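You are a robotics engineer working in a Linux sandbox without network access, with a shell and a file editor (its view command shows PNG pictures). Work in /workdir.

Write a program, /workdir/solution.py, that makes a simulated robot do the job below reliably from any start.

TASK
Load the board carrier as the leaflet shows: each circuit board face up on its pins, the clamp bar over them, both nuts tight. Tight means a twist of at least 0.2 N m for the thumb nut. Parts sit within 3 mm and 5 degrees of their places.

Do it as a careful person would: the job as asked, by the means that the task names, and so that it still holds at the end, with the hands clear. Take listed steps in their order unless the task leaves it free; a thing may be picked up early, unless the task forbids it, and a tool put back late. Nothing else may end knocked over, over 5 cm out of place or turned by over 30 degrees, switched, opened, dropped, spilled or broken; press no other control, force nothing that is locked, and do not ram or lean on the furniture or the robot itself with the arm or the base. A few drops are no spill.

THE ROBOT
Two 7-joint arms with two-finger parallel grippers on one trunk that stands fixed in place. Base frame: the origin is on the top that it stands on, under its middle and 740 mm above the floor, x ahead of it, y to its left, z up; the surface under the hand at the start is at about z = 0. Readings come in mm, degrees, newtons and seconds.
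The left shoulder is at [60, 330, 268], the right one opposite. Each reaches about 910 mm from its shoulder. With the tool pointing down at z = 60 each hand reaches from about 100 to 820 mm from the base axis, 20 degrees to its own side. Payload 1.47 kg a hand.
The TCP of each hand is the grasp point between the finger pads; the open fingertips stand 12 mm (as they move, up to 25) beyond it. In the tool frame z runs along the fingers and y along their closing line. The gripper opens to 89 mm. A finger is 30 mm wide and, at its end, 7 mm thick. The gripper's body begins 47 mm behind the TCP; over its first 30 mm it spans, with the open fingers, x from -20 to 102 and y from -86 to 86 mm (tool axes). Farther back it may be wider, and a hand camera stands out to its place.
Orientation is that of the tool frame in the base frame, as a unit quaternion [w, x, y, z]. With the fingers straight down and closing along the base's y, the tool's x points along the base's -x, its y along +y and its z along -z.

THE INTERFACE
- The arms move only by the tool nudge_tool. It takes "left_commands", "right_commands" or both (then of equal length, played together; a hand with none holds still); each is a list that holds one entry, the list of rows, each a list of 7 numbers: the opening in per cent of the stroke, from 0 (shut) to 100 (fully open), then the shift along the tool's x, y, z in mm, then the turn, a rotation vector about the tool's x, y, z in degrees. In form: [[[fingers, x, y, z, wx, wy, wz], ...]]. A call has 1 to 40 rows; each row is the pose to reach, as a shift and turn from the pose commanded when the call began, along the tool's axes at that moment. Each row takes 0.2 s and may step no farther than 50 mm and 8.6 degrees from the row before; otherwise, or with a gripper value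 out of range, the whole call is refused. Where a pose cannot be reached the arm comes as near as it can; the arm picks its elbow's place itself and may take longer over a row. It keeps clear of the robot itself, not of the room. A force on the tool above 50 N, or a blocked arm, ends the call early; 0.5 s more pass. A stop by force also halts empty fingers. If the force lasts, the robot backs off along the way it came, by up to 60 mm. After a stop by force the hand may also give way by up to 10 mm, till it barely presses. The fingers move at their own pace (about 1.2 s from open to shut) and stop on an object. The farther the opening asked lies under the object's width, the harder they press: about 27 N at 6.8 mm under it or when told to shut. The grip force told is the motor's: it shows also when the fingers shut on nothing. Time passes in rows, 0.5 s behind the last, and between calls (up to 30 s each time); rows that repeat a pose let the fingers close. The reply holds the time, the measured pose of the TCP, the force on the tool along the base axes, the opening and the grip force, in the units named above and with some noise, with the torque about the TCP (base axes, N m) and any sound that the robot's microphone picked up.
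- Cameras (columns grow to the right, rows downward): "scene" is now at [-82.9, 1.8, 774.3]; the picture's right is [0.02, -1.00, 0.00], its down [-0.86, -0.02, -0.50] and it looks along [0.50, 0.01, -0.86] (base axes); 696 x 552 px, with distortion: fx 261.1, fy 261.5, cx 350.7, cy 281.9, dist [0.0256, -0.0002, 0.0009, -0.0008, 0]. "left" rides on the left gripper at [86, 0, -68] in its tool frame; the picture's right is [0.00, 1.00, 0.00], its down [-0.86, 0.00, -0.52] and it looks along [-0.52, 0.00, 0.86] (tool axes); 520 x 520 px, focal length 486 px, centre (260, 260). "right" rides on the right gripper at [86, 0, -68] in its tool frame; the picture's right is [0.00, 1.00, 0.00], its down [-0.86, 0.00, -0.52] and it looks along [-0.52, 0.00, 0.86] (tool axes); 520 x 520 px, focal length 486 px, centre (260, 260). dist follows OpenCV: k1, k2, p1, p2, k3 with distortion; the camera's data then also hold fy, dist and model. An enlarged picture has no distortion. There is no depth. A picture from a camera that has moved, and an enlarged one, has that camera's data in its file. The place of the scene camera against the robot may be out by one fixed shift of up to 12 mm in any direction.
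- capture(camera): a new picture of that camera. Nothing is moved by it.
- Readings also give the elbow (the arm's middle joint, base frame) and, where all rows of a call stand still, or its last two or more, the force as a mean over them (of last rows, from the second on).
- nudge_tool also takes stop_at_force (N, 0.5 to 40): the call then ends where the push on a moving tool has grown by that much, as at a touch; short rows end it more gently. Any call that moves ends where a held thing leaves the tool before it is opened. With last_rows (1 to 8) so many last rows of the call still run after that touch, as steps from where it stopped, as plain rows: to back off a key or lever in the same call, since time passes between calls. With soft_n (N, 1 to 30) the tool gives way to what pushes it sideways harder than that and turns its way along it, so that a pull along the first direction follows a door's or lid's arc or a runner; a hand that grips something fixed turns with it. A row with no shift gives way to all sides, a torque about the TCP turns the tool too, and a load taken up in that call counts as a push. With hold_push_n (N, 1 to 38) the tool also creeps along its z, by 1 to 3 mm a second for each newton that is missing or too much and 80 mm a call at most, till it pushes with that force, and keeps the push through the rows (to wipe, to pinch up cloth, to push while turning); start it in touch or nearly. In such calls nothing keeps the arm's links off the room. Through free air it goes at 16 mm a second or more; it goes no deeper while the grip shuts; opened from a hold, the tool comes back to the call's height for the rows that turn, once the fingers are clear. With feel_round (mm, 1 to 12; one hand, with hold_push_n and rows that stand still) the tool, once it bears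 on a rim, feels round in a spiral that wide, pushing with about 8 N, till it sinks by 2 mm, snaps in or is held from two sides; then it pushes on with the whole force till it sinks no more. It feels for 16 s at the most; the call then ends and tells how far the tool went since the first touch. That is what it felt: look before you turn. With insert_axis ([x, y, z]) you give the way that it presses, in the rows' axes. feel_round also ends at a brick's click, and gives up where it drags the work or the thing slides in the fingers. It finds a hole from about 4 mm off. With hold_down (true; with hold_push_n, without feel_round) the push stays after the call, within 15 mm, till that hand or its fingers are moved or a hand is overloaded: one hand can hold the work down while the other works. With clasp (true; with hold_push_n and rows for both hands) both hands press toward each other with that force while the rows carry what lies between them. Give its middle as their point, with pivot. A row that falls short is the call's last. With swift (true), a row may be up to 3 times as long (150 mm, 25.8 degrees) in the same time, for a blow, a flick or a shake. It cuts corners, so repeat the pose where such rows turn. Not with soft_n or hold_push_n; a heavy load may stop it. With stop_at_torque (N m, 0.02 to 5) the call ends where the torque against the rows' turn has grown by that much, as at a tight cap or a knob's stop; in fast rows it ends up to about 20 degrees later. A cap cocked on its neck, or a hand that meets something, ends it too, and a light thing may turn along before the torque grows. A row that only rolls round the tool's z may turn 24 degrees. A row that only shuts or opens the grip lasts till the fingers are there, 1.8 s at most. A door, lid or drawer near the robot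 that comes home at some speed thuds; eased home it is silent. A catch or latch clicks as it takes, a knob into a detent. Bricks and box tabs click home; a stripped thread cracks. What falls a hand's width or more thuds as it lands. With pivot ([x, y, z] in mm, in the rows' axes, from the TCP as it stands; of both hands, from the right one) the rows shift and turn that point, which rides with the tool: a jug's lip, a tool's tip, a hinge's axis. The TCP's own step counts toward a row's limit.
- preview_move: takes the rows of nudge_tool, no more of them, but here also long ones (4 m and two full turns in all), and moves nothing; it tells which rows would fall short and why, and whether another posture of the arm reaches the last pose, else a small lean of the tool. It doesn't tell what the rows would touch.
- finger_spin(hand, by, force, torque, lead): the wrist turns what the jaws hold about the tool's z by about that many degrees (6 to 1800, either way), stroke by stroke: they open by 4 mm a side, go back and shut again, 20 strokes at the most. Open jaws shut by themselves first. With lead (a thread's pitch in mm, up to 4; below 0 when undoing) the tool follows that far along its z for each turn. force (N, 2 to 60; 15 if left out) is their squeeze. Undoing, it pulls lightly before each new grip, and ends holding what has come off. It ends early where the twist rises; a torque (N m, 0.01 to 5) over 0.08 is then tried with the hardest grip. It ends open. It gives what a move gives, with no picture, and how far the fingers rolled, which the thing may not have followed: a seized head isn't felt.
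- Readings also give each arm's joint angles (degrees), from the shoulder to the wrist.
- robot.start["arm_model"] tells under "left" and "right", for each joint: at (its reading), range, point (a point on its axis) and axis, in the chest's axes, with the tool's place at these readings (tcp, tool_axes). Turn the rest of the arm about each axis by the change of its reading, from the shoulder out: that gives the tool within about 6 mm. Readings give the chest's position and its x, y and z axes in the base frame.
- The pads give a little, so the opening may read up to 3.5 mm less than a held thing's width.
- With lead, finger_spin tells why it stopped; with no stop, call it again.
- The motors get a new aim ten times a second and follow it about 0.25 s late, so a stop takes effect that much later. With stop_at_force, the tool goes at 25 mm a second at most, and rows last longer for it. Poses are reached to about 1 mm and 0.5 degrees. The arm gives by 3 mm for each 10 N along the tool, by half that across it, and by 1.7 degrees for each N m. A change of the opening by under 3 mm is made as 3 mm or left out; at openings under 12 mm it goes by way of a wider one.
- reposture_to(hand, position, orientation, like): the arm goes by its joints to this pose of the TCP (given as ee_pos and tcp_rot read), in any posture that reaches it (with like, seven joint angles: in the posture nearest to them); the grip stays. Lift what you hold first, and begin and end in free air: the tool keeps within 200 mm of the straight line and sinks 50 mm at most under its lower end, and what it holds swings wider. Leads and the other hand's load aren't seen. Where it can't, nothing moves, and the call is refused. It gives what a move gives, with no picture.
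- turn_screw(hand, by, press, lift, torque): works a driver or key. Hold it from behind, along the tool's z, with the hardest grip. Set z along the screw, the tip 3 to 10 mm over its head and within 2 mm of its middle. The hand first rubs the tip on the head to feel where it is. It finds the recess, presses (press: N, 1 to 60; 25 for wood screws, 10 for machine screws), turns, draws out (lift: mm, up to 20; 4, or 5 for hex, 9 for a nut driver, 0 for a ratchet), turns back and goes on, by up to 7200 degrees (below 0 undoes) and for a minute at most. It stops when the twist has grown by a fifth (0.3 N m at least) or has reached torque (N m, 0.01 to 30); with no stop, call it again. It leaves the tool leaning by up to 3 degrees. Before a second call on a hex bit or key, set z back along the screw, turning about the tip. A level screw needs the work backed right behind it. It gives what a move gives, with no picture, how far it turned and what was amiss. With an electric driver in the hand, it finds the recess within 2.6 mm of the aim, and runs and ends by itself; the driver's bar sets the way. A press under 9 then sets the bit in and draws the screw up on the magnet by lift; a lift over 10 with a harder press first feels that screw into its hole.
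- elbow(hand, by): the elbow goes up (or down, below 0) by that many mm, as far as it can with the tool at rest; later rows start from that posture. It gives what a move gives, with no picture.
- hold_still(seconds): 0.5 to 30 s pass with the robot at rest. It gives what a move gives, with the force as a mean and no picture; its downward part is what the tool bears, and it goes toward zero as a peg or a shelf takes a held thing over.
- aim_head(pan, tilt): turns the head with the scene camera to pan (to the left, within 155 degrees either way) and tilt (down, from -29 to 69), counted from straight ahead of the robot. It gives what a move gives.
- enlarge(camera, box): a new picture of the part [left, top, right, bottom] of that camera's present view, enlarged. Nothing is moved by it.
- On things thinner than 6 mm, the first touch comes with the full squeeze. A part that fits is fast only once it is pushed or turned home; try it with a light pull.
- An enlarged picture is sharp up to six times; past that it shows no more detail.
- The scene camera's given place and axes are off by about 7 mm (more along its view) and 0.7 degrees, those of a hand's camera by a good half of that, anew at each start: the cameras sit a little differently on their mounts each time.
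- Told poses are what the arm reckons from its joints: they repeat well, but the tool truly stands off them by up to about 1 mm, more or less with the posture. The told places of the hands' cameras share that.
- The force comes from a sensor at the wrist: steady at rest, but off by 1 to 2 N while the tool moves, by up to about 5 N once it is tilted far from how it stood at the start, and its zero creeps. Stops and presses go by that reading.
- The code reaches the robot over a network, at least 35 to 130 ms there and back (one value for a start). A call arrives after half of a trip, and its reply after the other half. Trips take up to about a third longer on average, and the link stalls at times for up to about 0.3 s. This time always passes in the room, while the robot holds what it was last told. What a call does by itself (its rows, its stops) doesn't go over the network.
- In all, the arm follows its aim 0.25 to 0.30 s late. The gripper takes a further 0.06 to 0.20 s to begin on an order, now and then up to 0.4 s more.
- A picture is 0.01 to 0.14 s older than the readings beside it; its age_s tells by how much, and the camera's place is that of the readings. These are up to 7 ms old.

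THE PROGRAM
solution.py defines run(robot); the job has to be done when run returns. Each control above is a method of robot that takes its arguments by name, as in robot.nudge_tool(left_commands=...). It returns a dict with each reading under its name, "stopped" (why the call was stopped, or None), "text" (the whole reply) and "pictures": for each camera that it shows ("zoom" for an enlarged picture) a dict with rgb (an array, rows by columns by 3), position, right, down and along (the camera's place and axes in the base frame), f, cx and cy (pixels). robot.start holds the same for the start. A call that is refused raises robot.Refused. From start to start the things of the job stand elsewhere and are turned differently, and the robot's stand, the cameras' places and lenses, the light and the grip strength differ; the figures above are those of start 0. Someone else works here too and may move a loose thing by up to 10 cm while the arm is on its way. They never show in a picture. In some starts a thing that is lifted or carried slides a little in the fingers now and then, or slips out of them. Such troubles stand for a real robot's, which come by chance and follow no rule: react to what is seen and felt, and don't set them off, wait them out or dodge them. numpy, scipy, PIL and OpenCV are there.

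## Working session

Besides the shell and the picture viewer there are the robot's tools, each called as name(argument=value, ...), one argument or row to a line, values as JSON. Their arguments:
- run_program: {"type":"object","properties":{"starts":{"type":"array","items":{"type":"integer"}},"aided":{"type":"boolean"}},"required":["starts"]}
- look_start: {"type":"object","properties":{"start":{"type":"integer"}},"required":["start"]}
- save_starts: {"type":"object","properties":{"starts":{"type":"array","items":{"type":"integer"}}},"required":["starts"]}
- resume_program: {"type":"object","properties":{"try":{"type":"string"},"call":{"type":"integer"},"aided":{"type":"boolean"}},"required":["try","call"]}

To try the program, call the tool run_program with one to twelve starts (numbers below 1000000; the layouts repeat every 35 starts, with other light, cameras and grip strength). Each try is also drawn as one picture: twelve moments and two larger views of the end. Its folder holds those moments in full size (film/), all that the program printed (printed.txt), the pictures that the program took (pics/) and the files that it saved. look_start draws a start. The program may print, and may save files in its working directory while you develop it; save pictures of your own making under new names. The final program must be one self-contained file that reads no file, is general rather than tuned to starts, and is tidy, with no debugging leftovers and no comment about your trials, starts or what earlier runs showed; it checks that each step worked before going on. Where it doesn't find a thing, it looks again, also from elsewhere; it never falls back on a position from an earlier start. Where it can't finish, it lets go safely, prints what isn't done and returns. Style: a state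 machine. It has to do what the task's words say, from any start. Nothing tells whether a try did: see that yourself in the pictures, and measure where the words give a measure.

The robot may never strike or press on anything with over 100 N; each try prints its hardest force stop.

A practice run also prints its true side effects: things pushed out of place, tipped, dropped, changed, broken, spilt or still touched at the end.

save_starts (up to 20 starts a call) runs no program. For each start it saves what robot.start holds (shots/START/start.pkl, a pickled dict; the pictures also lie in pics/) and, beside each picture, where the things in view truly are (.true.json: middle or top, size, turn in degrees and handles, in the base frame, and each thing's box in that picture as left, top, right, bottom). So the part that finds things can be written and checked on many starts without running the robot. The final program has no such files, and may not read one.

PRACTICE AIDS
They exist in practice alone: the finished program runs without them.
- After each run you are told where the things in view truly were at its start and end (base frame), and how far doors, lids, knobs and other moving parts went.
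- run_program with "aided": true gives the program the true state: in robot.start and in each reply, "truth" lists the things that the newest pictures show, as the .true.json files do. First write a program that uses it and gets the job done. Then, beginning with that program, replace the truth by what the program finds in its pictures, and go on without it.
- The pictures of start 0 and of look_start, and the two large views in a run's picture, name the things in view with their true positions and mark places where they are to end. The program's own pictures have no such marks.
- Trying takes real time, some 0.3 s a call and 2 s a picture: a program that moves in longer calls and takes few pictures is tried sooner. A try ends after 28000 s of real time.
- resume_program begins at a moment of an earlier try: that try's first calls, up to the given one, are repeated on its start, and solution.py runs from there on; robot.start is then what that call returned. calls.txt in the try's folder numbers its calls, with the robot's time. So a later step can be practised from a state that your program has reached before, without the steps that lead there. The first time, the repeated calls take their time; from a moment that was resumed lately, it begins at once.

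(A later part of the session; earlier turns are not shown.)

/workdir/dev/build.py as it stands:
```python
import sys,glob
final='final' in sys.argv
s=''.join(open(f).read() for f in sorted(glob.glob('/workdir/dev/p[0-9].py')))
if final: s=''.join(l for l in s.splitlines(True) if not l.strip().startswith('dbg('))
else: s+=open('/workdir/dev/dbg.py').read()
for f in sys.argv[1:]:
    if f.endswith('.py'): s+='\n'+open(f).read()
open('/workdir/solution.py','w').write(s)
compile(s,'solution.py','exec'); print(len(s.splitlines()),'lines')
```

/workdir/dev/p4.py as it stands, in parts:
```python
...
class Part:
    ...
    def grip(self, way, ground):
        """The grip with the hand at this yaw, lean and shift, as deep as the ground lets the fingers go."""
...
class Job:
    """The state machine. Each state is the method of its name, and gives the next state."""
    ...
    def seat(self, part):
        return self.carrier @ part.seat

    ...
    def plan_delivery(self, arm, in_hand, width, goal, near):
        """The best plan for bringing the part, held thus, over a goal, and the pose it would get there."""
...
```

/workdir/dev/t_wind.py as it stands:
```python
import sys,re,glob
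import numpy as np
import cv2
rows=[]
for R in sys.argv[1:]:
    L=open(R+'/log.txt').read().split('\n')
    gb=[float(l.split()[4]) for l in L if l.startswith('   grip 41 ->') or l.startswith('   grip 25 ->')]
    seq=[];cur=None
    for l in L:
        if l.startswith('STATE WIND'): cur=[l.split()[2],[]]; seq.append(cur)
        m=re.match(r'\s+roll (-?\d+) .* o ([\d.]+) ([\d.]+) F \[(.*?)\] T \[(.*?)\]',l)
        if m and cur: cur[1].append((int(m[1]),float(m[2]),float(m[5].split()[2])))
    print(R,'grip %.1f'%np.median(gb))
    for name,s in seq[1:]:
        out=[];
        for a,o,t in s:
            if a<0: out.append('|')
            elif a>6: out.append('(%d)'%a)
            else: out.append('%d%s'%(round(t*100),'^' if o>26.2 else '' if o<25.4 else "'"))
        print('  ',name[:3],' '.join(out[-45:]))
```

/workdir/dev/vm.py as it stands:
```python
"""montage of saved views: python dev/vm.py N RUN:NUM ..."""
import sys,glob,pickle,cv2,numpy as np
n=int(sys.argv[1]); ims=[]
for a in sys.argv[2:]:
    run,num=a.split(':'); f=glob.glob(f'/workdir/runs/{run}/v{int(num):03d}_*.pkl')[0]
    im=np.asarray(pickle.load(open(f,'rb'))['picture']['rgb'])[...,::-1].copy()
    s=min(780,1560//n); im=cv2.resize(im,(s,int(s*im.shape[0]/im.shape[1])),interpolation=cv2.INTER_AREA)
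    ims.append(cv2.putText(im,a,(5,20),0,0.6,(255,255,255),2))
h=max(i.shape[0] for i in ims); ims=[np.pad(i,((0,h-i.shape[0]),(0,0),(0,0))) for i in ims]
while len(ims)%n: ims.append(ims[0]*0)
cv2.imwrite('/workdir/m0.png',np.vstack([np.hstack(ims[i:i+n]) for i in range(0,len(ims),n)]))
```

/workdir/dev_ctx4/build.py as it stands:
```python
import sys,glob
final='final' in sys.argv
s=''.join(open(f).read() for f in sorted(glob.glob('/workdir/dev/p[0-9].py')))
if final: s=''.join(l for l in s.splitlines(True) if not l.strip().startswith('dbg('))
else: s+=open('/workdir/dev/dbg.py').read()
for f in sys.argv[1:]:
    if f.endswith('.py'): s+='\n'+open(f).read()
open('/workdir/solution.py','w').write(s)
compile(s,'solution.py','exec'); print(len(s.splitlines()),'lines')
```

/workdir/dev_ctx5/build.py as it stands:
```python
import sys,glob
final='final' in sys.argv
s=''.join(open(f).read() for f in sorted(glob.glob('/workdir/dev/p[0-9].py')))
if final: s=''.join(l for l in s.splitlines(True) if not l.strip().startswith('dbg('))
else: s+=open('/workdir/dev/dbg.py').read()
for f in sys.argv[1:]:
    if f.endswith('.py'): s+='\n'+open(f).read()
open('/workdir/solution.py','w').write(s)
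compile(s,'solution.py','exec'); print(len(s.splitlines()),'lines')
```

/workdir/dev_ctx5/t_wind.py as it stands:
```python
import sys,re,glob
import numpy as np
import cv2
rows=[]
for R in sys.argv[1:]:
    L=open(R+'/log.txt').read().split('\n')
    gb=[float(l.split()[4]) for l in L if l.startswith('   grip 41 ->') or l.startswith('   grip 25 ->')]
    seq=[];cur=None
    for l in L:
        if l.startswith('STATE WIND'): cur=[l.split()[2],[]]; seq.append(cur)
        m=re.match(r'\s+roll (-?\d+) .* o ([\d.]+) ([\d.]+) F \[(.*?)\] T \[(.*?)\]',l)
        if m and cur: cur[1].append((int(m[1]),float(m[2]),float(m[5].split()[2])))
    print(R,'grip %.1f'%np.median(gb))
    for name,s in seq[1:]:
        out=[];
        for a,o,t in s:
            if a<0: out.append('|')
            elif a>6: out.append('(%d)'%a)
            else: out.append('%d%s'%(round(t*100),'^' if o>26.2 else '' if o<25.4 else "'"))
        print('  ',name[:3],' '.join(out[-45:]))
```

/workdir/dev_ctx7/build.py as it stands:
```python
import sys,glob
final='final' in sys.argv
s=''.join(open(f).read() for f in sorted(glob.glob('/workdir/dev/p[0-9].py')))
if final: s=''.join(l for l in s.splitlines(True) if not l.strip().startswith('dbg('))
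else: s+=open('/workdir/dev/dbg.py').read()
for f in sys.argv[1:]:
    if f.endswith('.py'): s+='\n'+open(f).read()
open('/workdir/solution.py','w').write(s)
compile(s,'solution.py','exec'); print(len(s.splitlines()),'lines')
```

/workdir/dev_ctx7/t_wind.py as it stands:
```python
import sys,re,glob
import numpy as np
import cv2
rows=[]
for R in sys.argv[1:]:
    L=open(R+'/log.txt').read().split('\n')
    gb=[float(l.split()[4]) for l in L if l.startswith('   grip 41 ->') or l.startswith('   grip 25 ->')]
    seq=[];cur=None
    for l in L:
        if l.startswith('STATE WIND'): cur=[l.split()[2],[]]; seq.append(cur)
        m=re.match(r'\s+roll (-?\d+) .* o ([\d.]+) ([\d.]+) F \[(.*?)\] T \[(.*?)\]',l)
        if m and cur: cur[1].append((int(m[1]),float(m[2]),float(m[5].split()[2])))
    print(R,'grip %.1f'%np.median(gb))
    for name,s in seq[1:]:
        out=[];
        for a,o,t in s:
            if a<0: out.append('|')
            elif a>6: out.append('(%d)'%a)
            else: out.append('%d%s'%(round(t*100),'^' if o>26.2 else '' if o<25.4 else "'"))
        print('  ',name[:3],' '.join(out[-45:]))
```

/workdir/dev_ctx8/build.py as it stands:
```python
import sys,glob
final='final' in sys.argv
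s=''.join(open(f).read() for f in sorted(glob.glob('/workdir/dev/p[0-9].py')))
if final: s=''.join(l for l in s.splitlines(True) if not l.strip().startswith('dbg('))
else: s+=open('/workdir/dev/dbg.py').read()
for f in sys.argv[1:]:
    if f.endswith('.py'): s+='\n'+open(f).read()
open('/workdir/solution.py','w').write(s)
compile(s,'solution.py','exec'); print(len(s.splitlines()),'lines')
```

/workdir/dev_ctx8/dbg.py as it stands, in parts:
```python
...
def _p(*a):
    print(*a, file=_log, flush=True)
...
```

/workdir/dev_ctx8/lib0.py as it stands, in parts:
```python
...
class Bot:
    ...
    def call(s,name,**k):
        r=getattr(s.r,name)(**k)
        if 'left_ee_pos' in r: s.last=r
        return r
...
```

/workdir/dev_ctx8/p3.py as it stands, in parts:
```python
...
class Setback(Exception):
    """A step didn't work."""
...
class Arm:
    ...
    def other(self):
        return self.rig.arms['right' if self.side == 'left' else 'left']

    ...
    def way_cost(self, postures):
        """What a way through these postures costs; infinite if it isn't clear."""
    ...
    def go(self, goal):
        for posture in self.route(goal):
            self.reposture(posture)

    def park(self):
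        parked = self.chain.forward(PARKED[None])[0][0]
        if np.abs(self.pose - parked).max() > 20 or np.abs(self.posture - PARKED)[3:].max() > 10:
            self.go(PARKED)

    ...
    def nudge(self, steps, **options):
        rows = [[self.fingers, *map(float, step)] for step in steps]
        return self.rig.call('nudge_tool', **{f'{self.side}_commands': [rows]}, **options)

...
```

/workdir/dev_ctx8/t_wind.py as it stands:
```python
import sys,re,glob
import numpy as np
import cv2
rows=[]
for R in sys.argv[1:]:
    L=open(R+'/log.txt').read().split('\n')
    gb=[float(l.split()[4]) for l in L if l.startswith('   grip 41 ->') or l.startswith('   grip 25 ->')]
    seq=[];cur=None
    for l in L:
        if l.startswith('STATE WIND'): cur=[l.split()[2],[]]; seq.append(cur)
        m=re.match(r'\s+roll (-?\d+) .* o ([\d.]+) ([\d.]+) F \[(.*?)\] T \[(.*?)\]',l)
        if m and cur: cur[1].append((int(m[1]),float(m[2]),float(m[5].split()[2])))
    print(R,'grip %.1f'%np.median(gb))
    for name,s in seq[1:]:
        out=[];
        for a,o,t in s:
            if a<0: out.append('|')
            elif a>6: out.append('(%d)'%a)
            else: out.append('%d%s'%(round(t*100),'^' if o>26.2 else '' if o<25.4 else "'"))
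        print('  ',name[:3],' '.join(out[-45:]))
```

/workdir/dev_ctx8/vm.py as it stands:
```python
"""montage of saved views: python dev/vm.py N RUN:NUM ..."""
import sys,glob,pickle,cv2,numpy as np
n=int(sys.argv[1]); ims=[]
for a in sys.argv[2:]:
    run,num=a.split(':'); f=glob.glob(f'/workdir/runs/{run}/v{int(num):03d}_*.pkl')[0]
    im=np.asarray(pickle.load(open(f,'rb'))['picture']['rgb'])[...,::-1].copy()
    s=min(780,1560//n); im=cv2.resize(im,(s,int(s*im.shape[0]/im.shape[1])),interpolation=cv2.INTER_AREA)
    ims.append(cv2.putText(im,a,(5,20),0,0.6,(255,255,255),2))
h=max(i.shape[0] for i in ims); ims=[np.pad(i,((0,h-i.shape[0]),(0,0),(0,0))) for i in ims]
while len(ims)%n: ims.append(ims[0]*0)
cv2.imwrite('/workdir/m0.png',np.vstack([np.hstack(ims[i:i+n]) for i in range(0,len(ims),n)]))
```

```bash
cd /workdir; python dev/t_sight.py nut 029_start3 029_start12 029_start19 029_start23 2>&1 | cut -c1-200; python dev/resume.py 030_start166 254; python dev/build.py dev/_resume.py
```

```text
start3 v071_right APPR nut true [541. 111.   9.] -110 0 -> ('nut', array([-0., -1.,  0.]), 0, 0, np.float64(0.82)) 1s
start3 v077_right APPR nut true [520.  87.   9.] -125 0 -> ('nut', array([-0., -0.,  0.]), 0, 0, np.float64(0.87)) 2s
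start3 v085_right APPR nut true [ 486. -323.    9.] 167 0 -> ('nut', array([ 0., -1.,  0.]), 0, 0, np.float64(0.8)) 1s
start3 v096_right HUNT nut true [ 358. -457.    9.] 81 180 -> ('nut_overturned', array([ 2., -8., -4.]), 0, 0, np.float64(0.87)) 3s
start3 v097_right APPR nut true [ 358. -457.    9.] 81 180 -> ('nut_overturned', array([-0., -0.,  0.]), 0, 0, np.float64(0.86)) 1s
start12 v070_left HUNT nut true [457. 233.  13.] 128 90 -> ('nut_on_its_side', array([-1., -1., -3.]), 38, 0, np.float64(1.0)) 3s
start12 v071_left APPR nut true [457. 233.  13.] 128 90 -> ('nut_on_its_side', array([-3., -2.,  1.]), 37, 0, np.float64(0.86)) 2s
start12 v084_left HUNT nut true [669. 218.  16.] 111 90 -> NONE 3s
start12 v086_left HUNT nut true [669. 218.  16.] 111 90 -> NONE 2s
start12 v088_left HUNT nut true [669. 218.  16.] 111 90 -> NONE 3s
start12 v192_left HUNT nut true [457. -75.  12.] 63 58 -> NONE 3s
start12 v193_right HUNT nut true [457. -75.  12.] 63 58 -> ('nut_leaning', array([ 2., -3.,  5.]), 98, 0, np.float64(0.87)) 3s
start12 v194_right HUNT nut true [457. -75.  12.] 63 58 -> NONE 3s
start19 v096_left HUNT nut true [530. 367.   9.] -128 180 -> ('nut_leaning', array([-6., -5.,  5.]), 41, 0, np.float64(0.76)) 2s
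start19 v097_left APPR nut true [530. 367.   9.] -128 180 -> ('nut_overturned', array([ 0., -0.,  0.]), 0, 0, np.float64(0.93)) 1s
start19 v098_left APPR nut true [530. 367.   9.] -128 180 -> ('nut_overturned', array([-0.,  0.,  0.]), 0, 0, np.float64(0.74)) 1s
start19 v107_left HUNT nut true [470. 431.  12.] -31 58 -> ('nut_leaning', array([ 1., -2.,  2.]), 110, 0, np.float64(1.0)) 2s
start19 v108_left APPR nut true [470. 431.  12.] -31 58 -> ('nut_leaning', array([ 1., -3.,  2.]), 111, 0, np.float64(1.0)) 1s
start19 v113_left HUNT nut true [470. 431.  12.] -31 58 -> ('nut_leaning', array([ 1., -3.,  2.]), 111, 0, np.float64(0.99)) 3s
start19 v149_right HUNT nut true [273. -99.  35.] 93 90 -> ('nut_on_its_side', array([-2.,  2., -2.]), 4, 0, np.float64(1.0)) 3s
start19 v150_left APPR nut true [273. -99.  35.] 93 90 -> NONE 3s
start19 v155_right HUNT nut true [273. -99.  35.] 93 90 -> ('nut_on_its_side', array([-2., -1.,  3.]), 3, 0, np.float64(1.0)) 4s
start19 v174_right HUNT nut true [ 238. -407.    9.] -48 180 -> ('nut_overturned', array([0., 1., 0.]), 0, 0, np.float64(0.96)) 4s
start19 v175_right APPR nut true [ 238. -407.    9.] -48 180 -> ('nut_overturned', array([-0.,  0.,  0.]), 0, 0, np.float64(0.67)) 1s
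start23 v063_left HUNT nut true [418. 284.  13.] -29 90 -> ('nut_on_its_side', array([ 1., -1., -3.]), 60, 0, np.float64(1.0)) 4s
start23 v064_left APPR nut true [418. 284.  13.] -29 90 -> ('nut_on_its_side', array([-1., -3.,  1.]), 61, 0, np.float64(0.77)) 2s
start23 v073_left HUNT nut true [733. 365.   9.] 169 0 -> NONE 3s
start23 v076_left HUNT nut true [733. 365.   9.] 169 0 -> NONE 2s
start23 v101_left HUNT nut true [733. 365.   9.] 169 0 -> NONE 1s
start23 v121_left APPR nut true [448.  45.   9.] -175 0 -> ('nut', array([ 1., -1.,  0.]), 0, 0, np.float64(0.77)) 1s
start23 v127_left HUNT nut true [379.  -2.  23.] -100 90 -> ('nut_on_its_side', array([ 5., -0., -2.]), 168, 0, np.float64(0.99)) 3s
start23 v128_left APPR nut true [379.  -2.  23.] -100 90 -> NONE 0s
start23 v133_right HUNT nut true [379.  -2.  23.] -100 90 -> ('nut_on_its_side', array([ 3., -1.,  1.]), 169, 0, np.float64(0.9)) 3s
start23 v143_right APPR nut true [ 340. -123.   11.] -109 14 -> ('nut', array([ 2.,  1., -2.]), 0, 0, np.float64(0.62)) 2s
start23 v145_right APPR nut true [ 340. -123.   11.] -109 14 -> ('nut', array([ 2., -1., -2.]), 0, 0, np.float64(0.6)) 2s
start23 v151_right APPR nut true [ 340. -123.   11.] -109 14 -> ('nut', array([1., 2., 1.]), 0, 0, np.float64(0.67)) 2s
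1866 linesTraceback (most recent call last):
  File "/workdir/dev/resume.py", line 27, in <module>
    job.grip=job.grip and Grip(**({'endwise':False}|job.grip))
                                  ^^^^^^^^^^^^^^^^^
ValueError: Invalid format specifier 'False' for object of type 'str'
```

```bash
cd /workdir; sed -i "s/Grip(\*\*({'endwise':False}|job.grip))/Grip(**job.grip)/" dev/resume.py; python dev/resume.py 030_start166 254; python dev/build.py dev/_resume.py; python dev/vm.py 4 029_start12:192 029_start12:194 029_start19:150 029_start23:128
```

```text
1891 lines
```

View /workdir/m0.png

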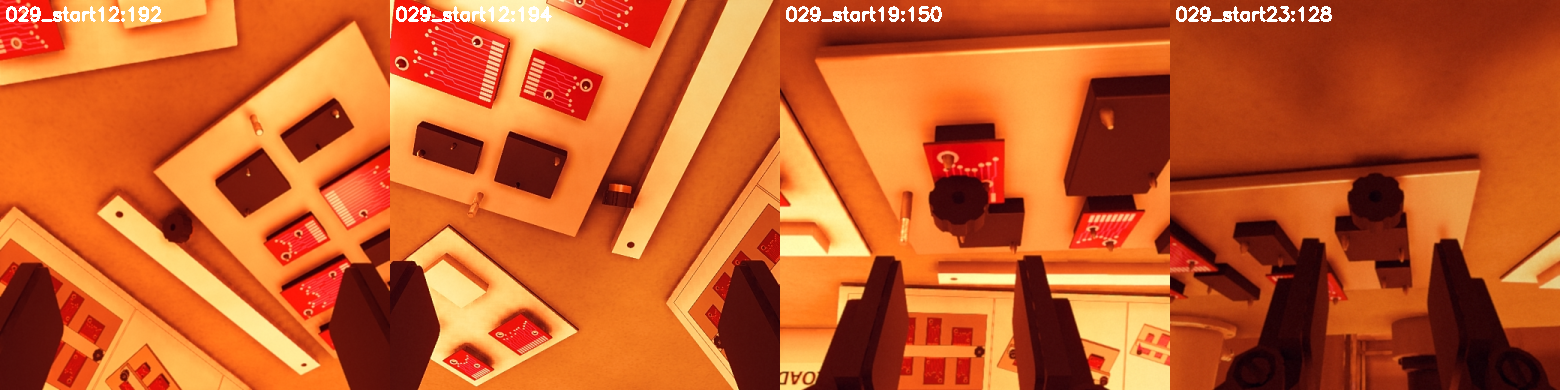

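resume_program(
  try="runs/030_start166",
  call=254,
  aided=true,
)

```text
start 166: the program ran to its end; ended at 1025 s after 353 calls; force stops 0; side effects: none; picture: runs/031_start166/film.png
truly, at the start (base frame, mm): board carrier middle [254.0, -35.0, 20.0], turned -168.0 degrees; narrow circuit board middle [344.0, 242.0, 16.0], turned -101.0 degrees; large circuit board middle [269.0, -229.0, 16.0], turned -97.0 degrees; small circuit board middle [250.0, 260.0, 16.0], turned -101.0 degrees; square circuit board middle [328.0, 159.0, 16.0], turned -101.0 degrees; square circuit board middle [364.0, -240.0, 16.0], turned 83.0 degrees; narrow circuit board middle [259.0, -312.0, 16.0], turned 83.0 degrees; large circuit board middle [234.0, 178.0, 16.0], turned 79.0 degrees; small circuit board middle [355.0, -324.0, 16.0], turned 83.0 degrees; clamp bar middle [490.0, 39.0, 6.0], turned 101.0 degrees; thumb nut middle [475.0, 258.0, 9.0], turned -164.0 degrees; board rest middle [312.0, -276.0, 8.0], turned -97.0 degrees; leaflet middle [663.0, 54.0, 133.0], turned -91.0 degrees; board rest middle [289.0, 210.0, 8.0], turned -101.0 degrees
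truly, at the end (base frame, mm): board carrier middle [255.0, -36.0, 20.0], turned -168.0 degrees; narrow circuit board middle [370.0, -56.0, 22.0], turned -168.0 degrees; large circuit board middle [302.0, -71.0, 22.0], turned -168.0 degrees; small circuit board middle [231.0, -74.0, 22.0], turned -168.0 degrees; square circuit board middle [163.0, -89.0, 22.0], turned -168.0 degrees; square circuit board middle [347.0, 18.0, 22.0], turned 12.0 degrees; narrow circuit board middle [276.0, 14.0, 22.0], turned 12.0 degrees; large circuit board middle [208.0, -1.0, 22.0], turned 12.0 degrees; small circuit board middle [141.0, -26.0, 22.0], turned 12.0 degrees; clamp bar middle [255.0, -36.0, 29.0], turned -168.0 degrees; thumb nut middle [398.0, -5.0, 44.0], turned -104.0 degrees; thumb nut middle [112.0, -66.0, 43.0], turned -168.0 degrees
approach: the second nut seems out of reach
The carrier is loaded.
```

```bash
cd /workdir; grep -v "^   move\|^   grip\|^   roll\|fit carrier" runs/031_start166/log.txt | cut -c1-200 | head -90; python dev/t_wind.py runs/031_start166 2>/dev/null | cut -c1-250
```

```text
STATE HUNT second nut t=422 call 0
   go left [493. 254. 478.] q [ 70.   0. -60.  75.   0. 105.   0.] dq 15.2 err [ 0.07  0.25 -0.62  0.25  0.21 -0.12] 
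   go right [151.   5. 210.] q [ 73. -23.   2. 142.   1.  60.  14.] dq 0.9 err [ 0.35 -0.66 -0.5   0.1   0.06 -0.1 ] 
   cands v001_right [('nut_leaning', 177, -30, 47, 0, 0.84, 0.78), ('nut_leaning', 177, -30, 47, 0, 0.82, 0.77), ('nut_leaning', 177, -30, 49, 0, 0.82, 0.77), ('nut_on_its_side', 175, -29, 39, 0, 0.52
   fit nut_leaning v001_right [176.72 -30.2   47.43] yaw 103.51 tilt 0.00 score 0.73 seen 1.00
STATE APPROACH second nut t=430 call 5
approach: the second nut seems out of reach
STATE RECOVER second nut t=430 call 5
STATE SURVEY second nut t=430 call 5
   go right [ 493. -254.  478.] q [ 70.   0. -60.  75.   0. 105.   0.] dq 9.7 err [-0.18  0.1  -0.34  0.23 -0.1   0.13] 
STATE LOCATE second nut t=435 call 10
   found []
STATE CHOOSE second nut t=435 call 10
STATE HUNT second nut t=435 call 10
   go right [190. -78. 210.] q [ 61. -37.   1. 152.   1.  65.  72.] dq 0.6 err [-0.21 -0.18  0.5   0.22 -0.13  0.1 ] 
   cands v006_right [('nut_on_its_side', 189, -77, 45, 0, 0.69, 0.54), ('nut_leaning', -56, -7, 15, 0, 0.68, 0.56), ('nut_on_its_side', 187, -79, 39, 0, 0.6, 0.46), ('nut_overturned', 163, -34, 52, 0,
   go right [  60. -125.  210.] q [ 101.  -59.   -9.  163.   -8.   76. -132.] dq 0.5 err [-0.02  0.11  0.09  0.1  -0.21  0.1 ] 
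   cands v007_right [('nut_leaning', 238, -12, 52, 0, 0.66, 0.66), ('nut_leaning', 245, -8, 49, 0, 0.61, 0.61), ('nut', 224, -18, 54, 0, 0.53, 0.53), ('nut_on_its_side', 172, -25, 52, 0, 0.5, 0.5)]
   go right [ 94. -80. 390.] q [ 93. -42.  -6. 125.  -4.  97. -82.] dq 2.0 err [-0.25  0.37 -0.04  0.01 -0.08  0.17] 
   go right [143. -37. 210.] q [ 82. -32.  -7. 149.  -4.  63. -32.] dq 2.0 err [ 0.57  0.01 -0.4   0.12 -0.23 -0.21] 
   cands v008_right [('nut_on_its_side', 234, -8, 64, 0, 0.53, 0.47), ('nut_on_its_side', 233, -8, 64, 0, 0.53, 0.47), ('nut_on_its_side', 171, -28, 51, 0, 0.65, 0.44), ('nut_on_its_side', 170, -26, 5
   go right [ 493. -254.  478.] q [ 70.   0. -60.  75.   0. 105.   0.] dq 8.0 err [ 0.02  0.64 -0.74  0.12 -0.11  0.13] 
   go left [249.  58. 210.] q [ 42. -27.  12. 145.   6.  61.  40.] dq 0.8 err [-0.1   0.42  0.2   0.02  0.12 -0.23] 
   cands v009_left [('nut_leaning', 164, -25, 45, 0, 0.7, 0.67), ('nut_on_its_side', 168, -25, 41, 0, 0.61, 0.61), ('nut_leaning', 162, -27, 42, 0, 0.72, 0.64), ('nut_leaning', 232, 31, 59, 0, 0.6, 0.
   go left [493. 254. 478.] q [ 70.   0. -60.  75.   0. 105.   0.] dq 6.9 err [ 0.46 -0.43 -0.52 -0.2   0.25  0.11] 
   go right [ 221. -357.  210.] q [  7. -73. -12. 166. -11.  86.  54.] dq 0.6 err [-0.09  0.07 -0.01  0.05  0.11  0.05] 
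   cands v010_right [('nut_overturned', 92, -381, 18, 0, 0.39, 0.39), ('nut_leaning', 167, -164, 30, 0, 0.32, 0.32), ('nut_leaning', 134, -163, 23, 0, 0.32, 0.29), ('nut_on_its_side', 173, -141, 54, 0
   go right [343. -37. 210.] q [ 46. -11.   0. 132.   0.  59. -64.] dq 0.6 err [ 1.03 -0.02 -0.2   0.07  0.09  0.05] 
   cands v011_right [('nut_on_its_side', 250, -69, 39, 0, 0.64, 0.53), ('nut', 244, -70, 51, 0, 0.47, 0.47), ('nut_on_its_side', 363, -197, 31, 0, 0.38, 0.38), ('nut_on_its_side', 367, -212, 44, 0, 0.
   go right [ 493. -254.  478.] q [ 70.   0. -60.  75.   0. 105.   0.] dq 12.2 err [-0.15 -0.1   0.06  0.2   0.24 -0.21] 
   go left [449.  58. 210.] q [ 64.   2. -29. 118.   1.  60.  24.] dq 7.3 err [-0.08 -0.2   0.05 -0.11  0.02  0.1 ] 
   cands v012_left [('nut_leaning', 248, -7, 39, 0, 0.68, 0.68), ('nut_leaning', 258, 25, 53, 0, 0.67, 0.67), ('nut_on_its_side', 318, 7, 52, 0, 0.61, 0.61), ('nut_leaning', 261, 25, 55, 0, 0.64, 0.64
   go left [307. 109. 270.] q [ 24. -29.   7. 138.  18.  73. -10.] dq 0.2 err [ 0.49  0.31  0.48 -0.04  0.09  0.17] 
   go left [221. 195. 210.] q [ 13. -61.  21. 161.  19.  78. -30.] dq 1.4 err [-0.41 -0.33  0.6  -0.15  0.2  -0.19] 
   cands v013_left [('nut_on_its_side', 87, 388, 32, 0, 0.38, 0.35), ('nut_leaning', 90, 394, 28, 0, 0.38, 0.38), ('nut_overturned', 122, 325, 20, 0, 0.31, 0.31), ('nut_overturned', 41, 281, 17, 0, 0.
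   go left [344. 143. 404.] q [ 23. -25.  -2. 113.  18.  94. -18.] dq 0.7 err [-0.09  0.02 -0.37  0.01 -0.23  0.06] 
   go left [493. 254. 478.] q [ 70.   0. -60.  75.   0. 105.   0.] dq 4.8 err [ 0.18  0.33 -0.62 -0.01 -0.11 -0.24] 
   go right [ 343. -221.  210.] q [ 39. -34. -16. 149. -10.  64. -80.] dq 0.5 err [-0.23 -0.03  0.09 -0.1   0.06  0.05] 
   cands v014_right [('nut_leaning', 289, -214, 40, 0, 0.46, 0.46), ('nut_on_its_side', 279, -303, 37, 0, 0.43, 0.39), ('nut_leaning', 279, -304, 29, 0, 0.54, 0.41), ('nut_leaning', 279, -306, 26, 0, 
   go right [ 493. -254.  478.] q [ 70.   0. -60.  75.   0. 105.   0.] dq 8.6 err [ 0.17 -0.75  0.26 -0.11 -0.13  0.02] 
   go left [449. 242. 210.] q [ 29. -13. -16. 133.  -4.  59.   6.] dq 0.2 err [ 0.09  0.4   0.21  0.   -0.12  0.11] 
   cands v015_left [('nut_on_its_side', 275, 261, 41, 0, 0.54, 0.54), ('nut_leaning', 279, 260, 45, 0, 0.55, 0.54), ('nut', 273, 261, 32, 0, 0.46, 0.46), ('nut_leaning', 274, 261, 41, 0, 0.49, 0.49)]
   go left [493. 254. 478.] q [ 70.   0. -60.  75.   0. 105.   0.] dq 9.4 err [ 0.33  0.   -0.12 -0.1   0.13 -0.01] 
   go right [ 119. -541.  210.] q [-74. -54.  -1. 161.  -1.  73.  56.] dq 0.7 err [-0.25  0.63  0.7  -0.    0.   -0.06] 
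   cands v016_right [('nut', 211, -468, 18, 0, 1.0, 1.0), ('nut', 211, -469, 19, 0, 1.0, 1.0), ('nut_leaning', 209, -470, 28, 0, 0.86, 0.86), ('nut_on_its_side', 210, -469, 28, 0, 0.79, 0.79)]
   fit nut v016_right [ 211.24 -468.52   18.  ] yaw -0.00 tilt 0.00 score 1.00 seen 1.00
STATE APPROACH second nut t=542 call 63
   pick [(4.9, 'right', (150, -15, 0), 3.9), (4.9, 'right', (120, -15, 0), 3.9), (5.4, 'right', (180, -15, 0), 3.9), (5.6, 'right', (90, -15, 0), 3.9)]
   go right [ 230. -480.   89.] q [-46. -23.   7. 162.   0.  55. -10.] dq 0.3 err [ 0.13 -0.85 -0.08 -0.14 -0.08 -0.17] 
   cands v017_right [('nut', 211, -469, 18, 0, 0.77, 0.77), ('nut', 211, -469, 18, 0, 0.77, 0.77), ('nut', 211, -469, 18, 0, 0.77, 0.77), ('nut_leaning', 210, -468, 24, 0, 0.56, 0.55)]
   fit nut v017_right [ 211.15 -468.77   18.  ] yaw 0.00 tilt 0.00 score 0.77 seen 1.00
STATE GRASP second nut t=554 call 67
   fit between v018_right [ 211.24 -468.59   18.54] yaw 0.01 tilt 0.02 score 0.75 seen 1.00
   bite 14.700688543371605
STATE STAGE second nut t=564 call 73
   go right [253. -41. 132.] q [ 44.  -4.  14. 137.  -3.  62. -12.] dq 2.0 err [ 0.76 -0.3  -0.28  0.35 -0.05  0.07] 
   height 0.006257969410761177
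STATE APPROACH second nut t=575 call 79
   pick [(1.6, 'right', (240, 0, 0), 0.2), (1.8, 'right', (210, 0, 0), 0.2), (1.9, 'right', (180, 0, 0), 0.2), (2.0, 'right', (270, 0, 0), 0.2)]
   go right [255. -34. 126.] q [  45.  -13.   12.  149.    4.   44. -108.] dq 0.4 err [ 0.42  0.42  0.18  0.23 -0.04  0.13] 
   cands v019_right [('nut', 255, -36, 53, 0, 0.82, 0.82), ('nut', 255, -36, 53, 0, 0.82, 0.82), ('nut', 255, -36, 53, 0, 0.8, 0.8), ('nut', 255, -35, 54, 0, 0.8, 0.8)]
   fit nut v019_right [255.21 -35.7   52.6 ] yaw 101.60 tilt 0.00 score 0.82 seen 1.00
STATE GRASP second nut t=587 call 83
   fit between v020_right [254.58 -35.21  53.21] yaw 101.60 tilt 0.01 score 0.80 seen 1.00
   bite 11.279238824123745
STATE CARRY second nut t=599 call 89
   go right [141. -57. 126.] q [  62.  -29.   12.  162.    8.   48. -124.] dq 0.6 err [-0.09 -0.14 -0.17 -0.12  0.16  0.1 ] 
STATE INSERT second nut t=601 call 91
   fit held v021_right [140.95 -58.09 113.42] yaw 132.30 tilt 0.31 score 0.91 seen 0.70
   slid [-0.02  0.82  0.62 -0.39  0.14  0.93]
   height 5.985827709013357
STATE WIND second nut t=605 call 95
   TEXT nudge_tool ['stopped in row 5 (right hand): the torque grew by the amount asked; the commanded pose is now the measured one']
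   wound 2157.6013323710254 True
STATE VERIFY second nut t=892 call 262
   fit placed v022_right [113.01 -66.53  52.43] yaw 154.87 tilt 0.09 score 0.85 seen 1.00
   placed 0.6904609192464481 0.09465570400677224 -0.6549066006440896
STATE CHOOSE second nut t=892 call 263
STATE APPROACH first nut t=892 call 263
   pick [(-0.9, 'right', (150, 0, 0), 0.2), (-0.6, 'right', (120, 0, 0), 0.2), (-0.5, 'left', (60, 0, 0), 0.2), (-0.3, 'right', (90, 0, 0), 0.2)]
   go right [399.  -6. 127.] q [  42.    7.    2.  126.   -0.   47. -118.] dq 3.3 err [ 0.55 -0.1  -0.65  0.11 -0.02 -0.13] 
   cands v023_right [('nut', 398, -7, 54, 0, 0.85, 0.85), ('nut', 398, -7, 54, 0, 0.83, 0.83), ('nut', 398, -6, 55, 0, 0.75, 0.75), ('nut', 398, -6, 55, 0, 0.75, 0.75)]
   fit nut v023_right [399.01  -6.84  52.6 ] yaw -0.01 tilt 0.00 score 0.85 seen 1.00
STATE GRASP first nut t=897 call 267
   fit between v024_right [398.12  -6.1   54.33] yaw -167.97 tilt 0.02 score 0.74 seen 0.97
   bite 11.175140726315968
STATE WIND first nut t=907 call 271
   TEXT nudge_tool ['stopped in row 3 (right hand): the torque grew by the amount asked; the commanded pose is now the measured one']
   wound 457.81674753761143 True
STATE VERIFY first nut t=955 call 305
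runs/031_start166 grip nan
   fir 4 4 6 2 5 (240) | (56) 6^ 9^ 6^ 8^ 8^ 12^ 12^ 17^ 13^ 12^ 7^ 4^ -4' 18 19 19 18 25 26 28 26' 24^
   sec 8 26' 24^ 9^ 7^ -1^ -7^ -8' 18 30' 16^ 13^ 2^ 7^ -6' -6 27' 29^
   fir 5^ -2' 16 27' 28^
```

```bash
cd /workdir; cat > dev/x10.py <<'EOF'
# practice: the whole job, but the bar and each nut are dropped once on their way
class Practice(Job):
    def truth(self, tag):
        r = self.rig.call('capture', camera='scene')
        t = r.get('truth') or []
        if isinstance(t, dict): t = t.get('scene', t); t = t.get('things', t) if isinstance(t, dict) else t
        for x in t:
            if self.part.kind in x['name']: _p('   TRUTH', tag, x['name'], x['centre'], x.get('yaw'), x.get('tilt'), x['foot_top_z'])
    def carry(self):
        part, arm, rng = self.part, self.arm, _rng[0]
        if part.kind not in ('nut', 'bar') or _dropped.get(part.name):
            return Job.carry(self)
        _dropped[part.name] = 1
        plan, pose = self.plan_delivery(arm, self.in_hand, self.grip.width, self.seat(part), arm.posture)
        t = rng.uniform(0.1, 1.0)
        q = arm.posture + t * (plan.posture - arm.posture)
        arm.other.park()
        if arm.way_cost([arm.posture, plan.posture]) == np.inf: q = plan.posture
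        arm.go(q)
        way = self.seat(part)[:3, 3] - arm.aim[:3, 3]; way[2] = 0
        d = arm.aim[:3, :3].T @ (way / (np.linalg.norm(way) + 1e-6) * rng.uniform(3, 20))
        arm.fingers = min(100, (self.grip.width + 8) / .89)
        arm.nudge([[*(d * k), 0, 0, 0] for k in (1, 2, 3)]); arm.aim = arm.pose
        _p('DROPPED', part.name, arm.pose[:3, 3], 't', t)
        _flag[0] = True
        raise Setback('dropped')
    def is_carrying(self):
        return not _flag[0] and Job.is_carrying(self)
    def locate(self):
        if _flag[0]:
            _flag[0] = False
            try: self.truth('')
            except Exception as e: _p('no truth', repr(e))
        return Job.locate(self)
_rng, _dropped, _flag = [], {}, [False]
def run(robot):
    _rng.append(np.random.default_rng(int(abs(robot.start['left_ee_pos'][0]) * 1000)))
    Practice(robot).run()
EOF
python dev/build.py dev/x10.py
```

```text
1904 lines
```

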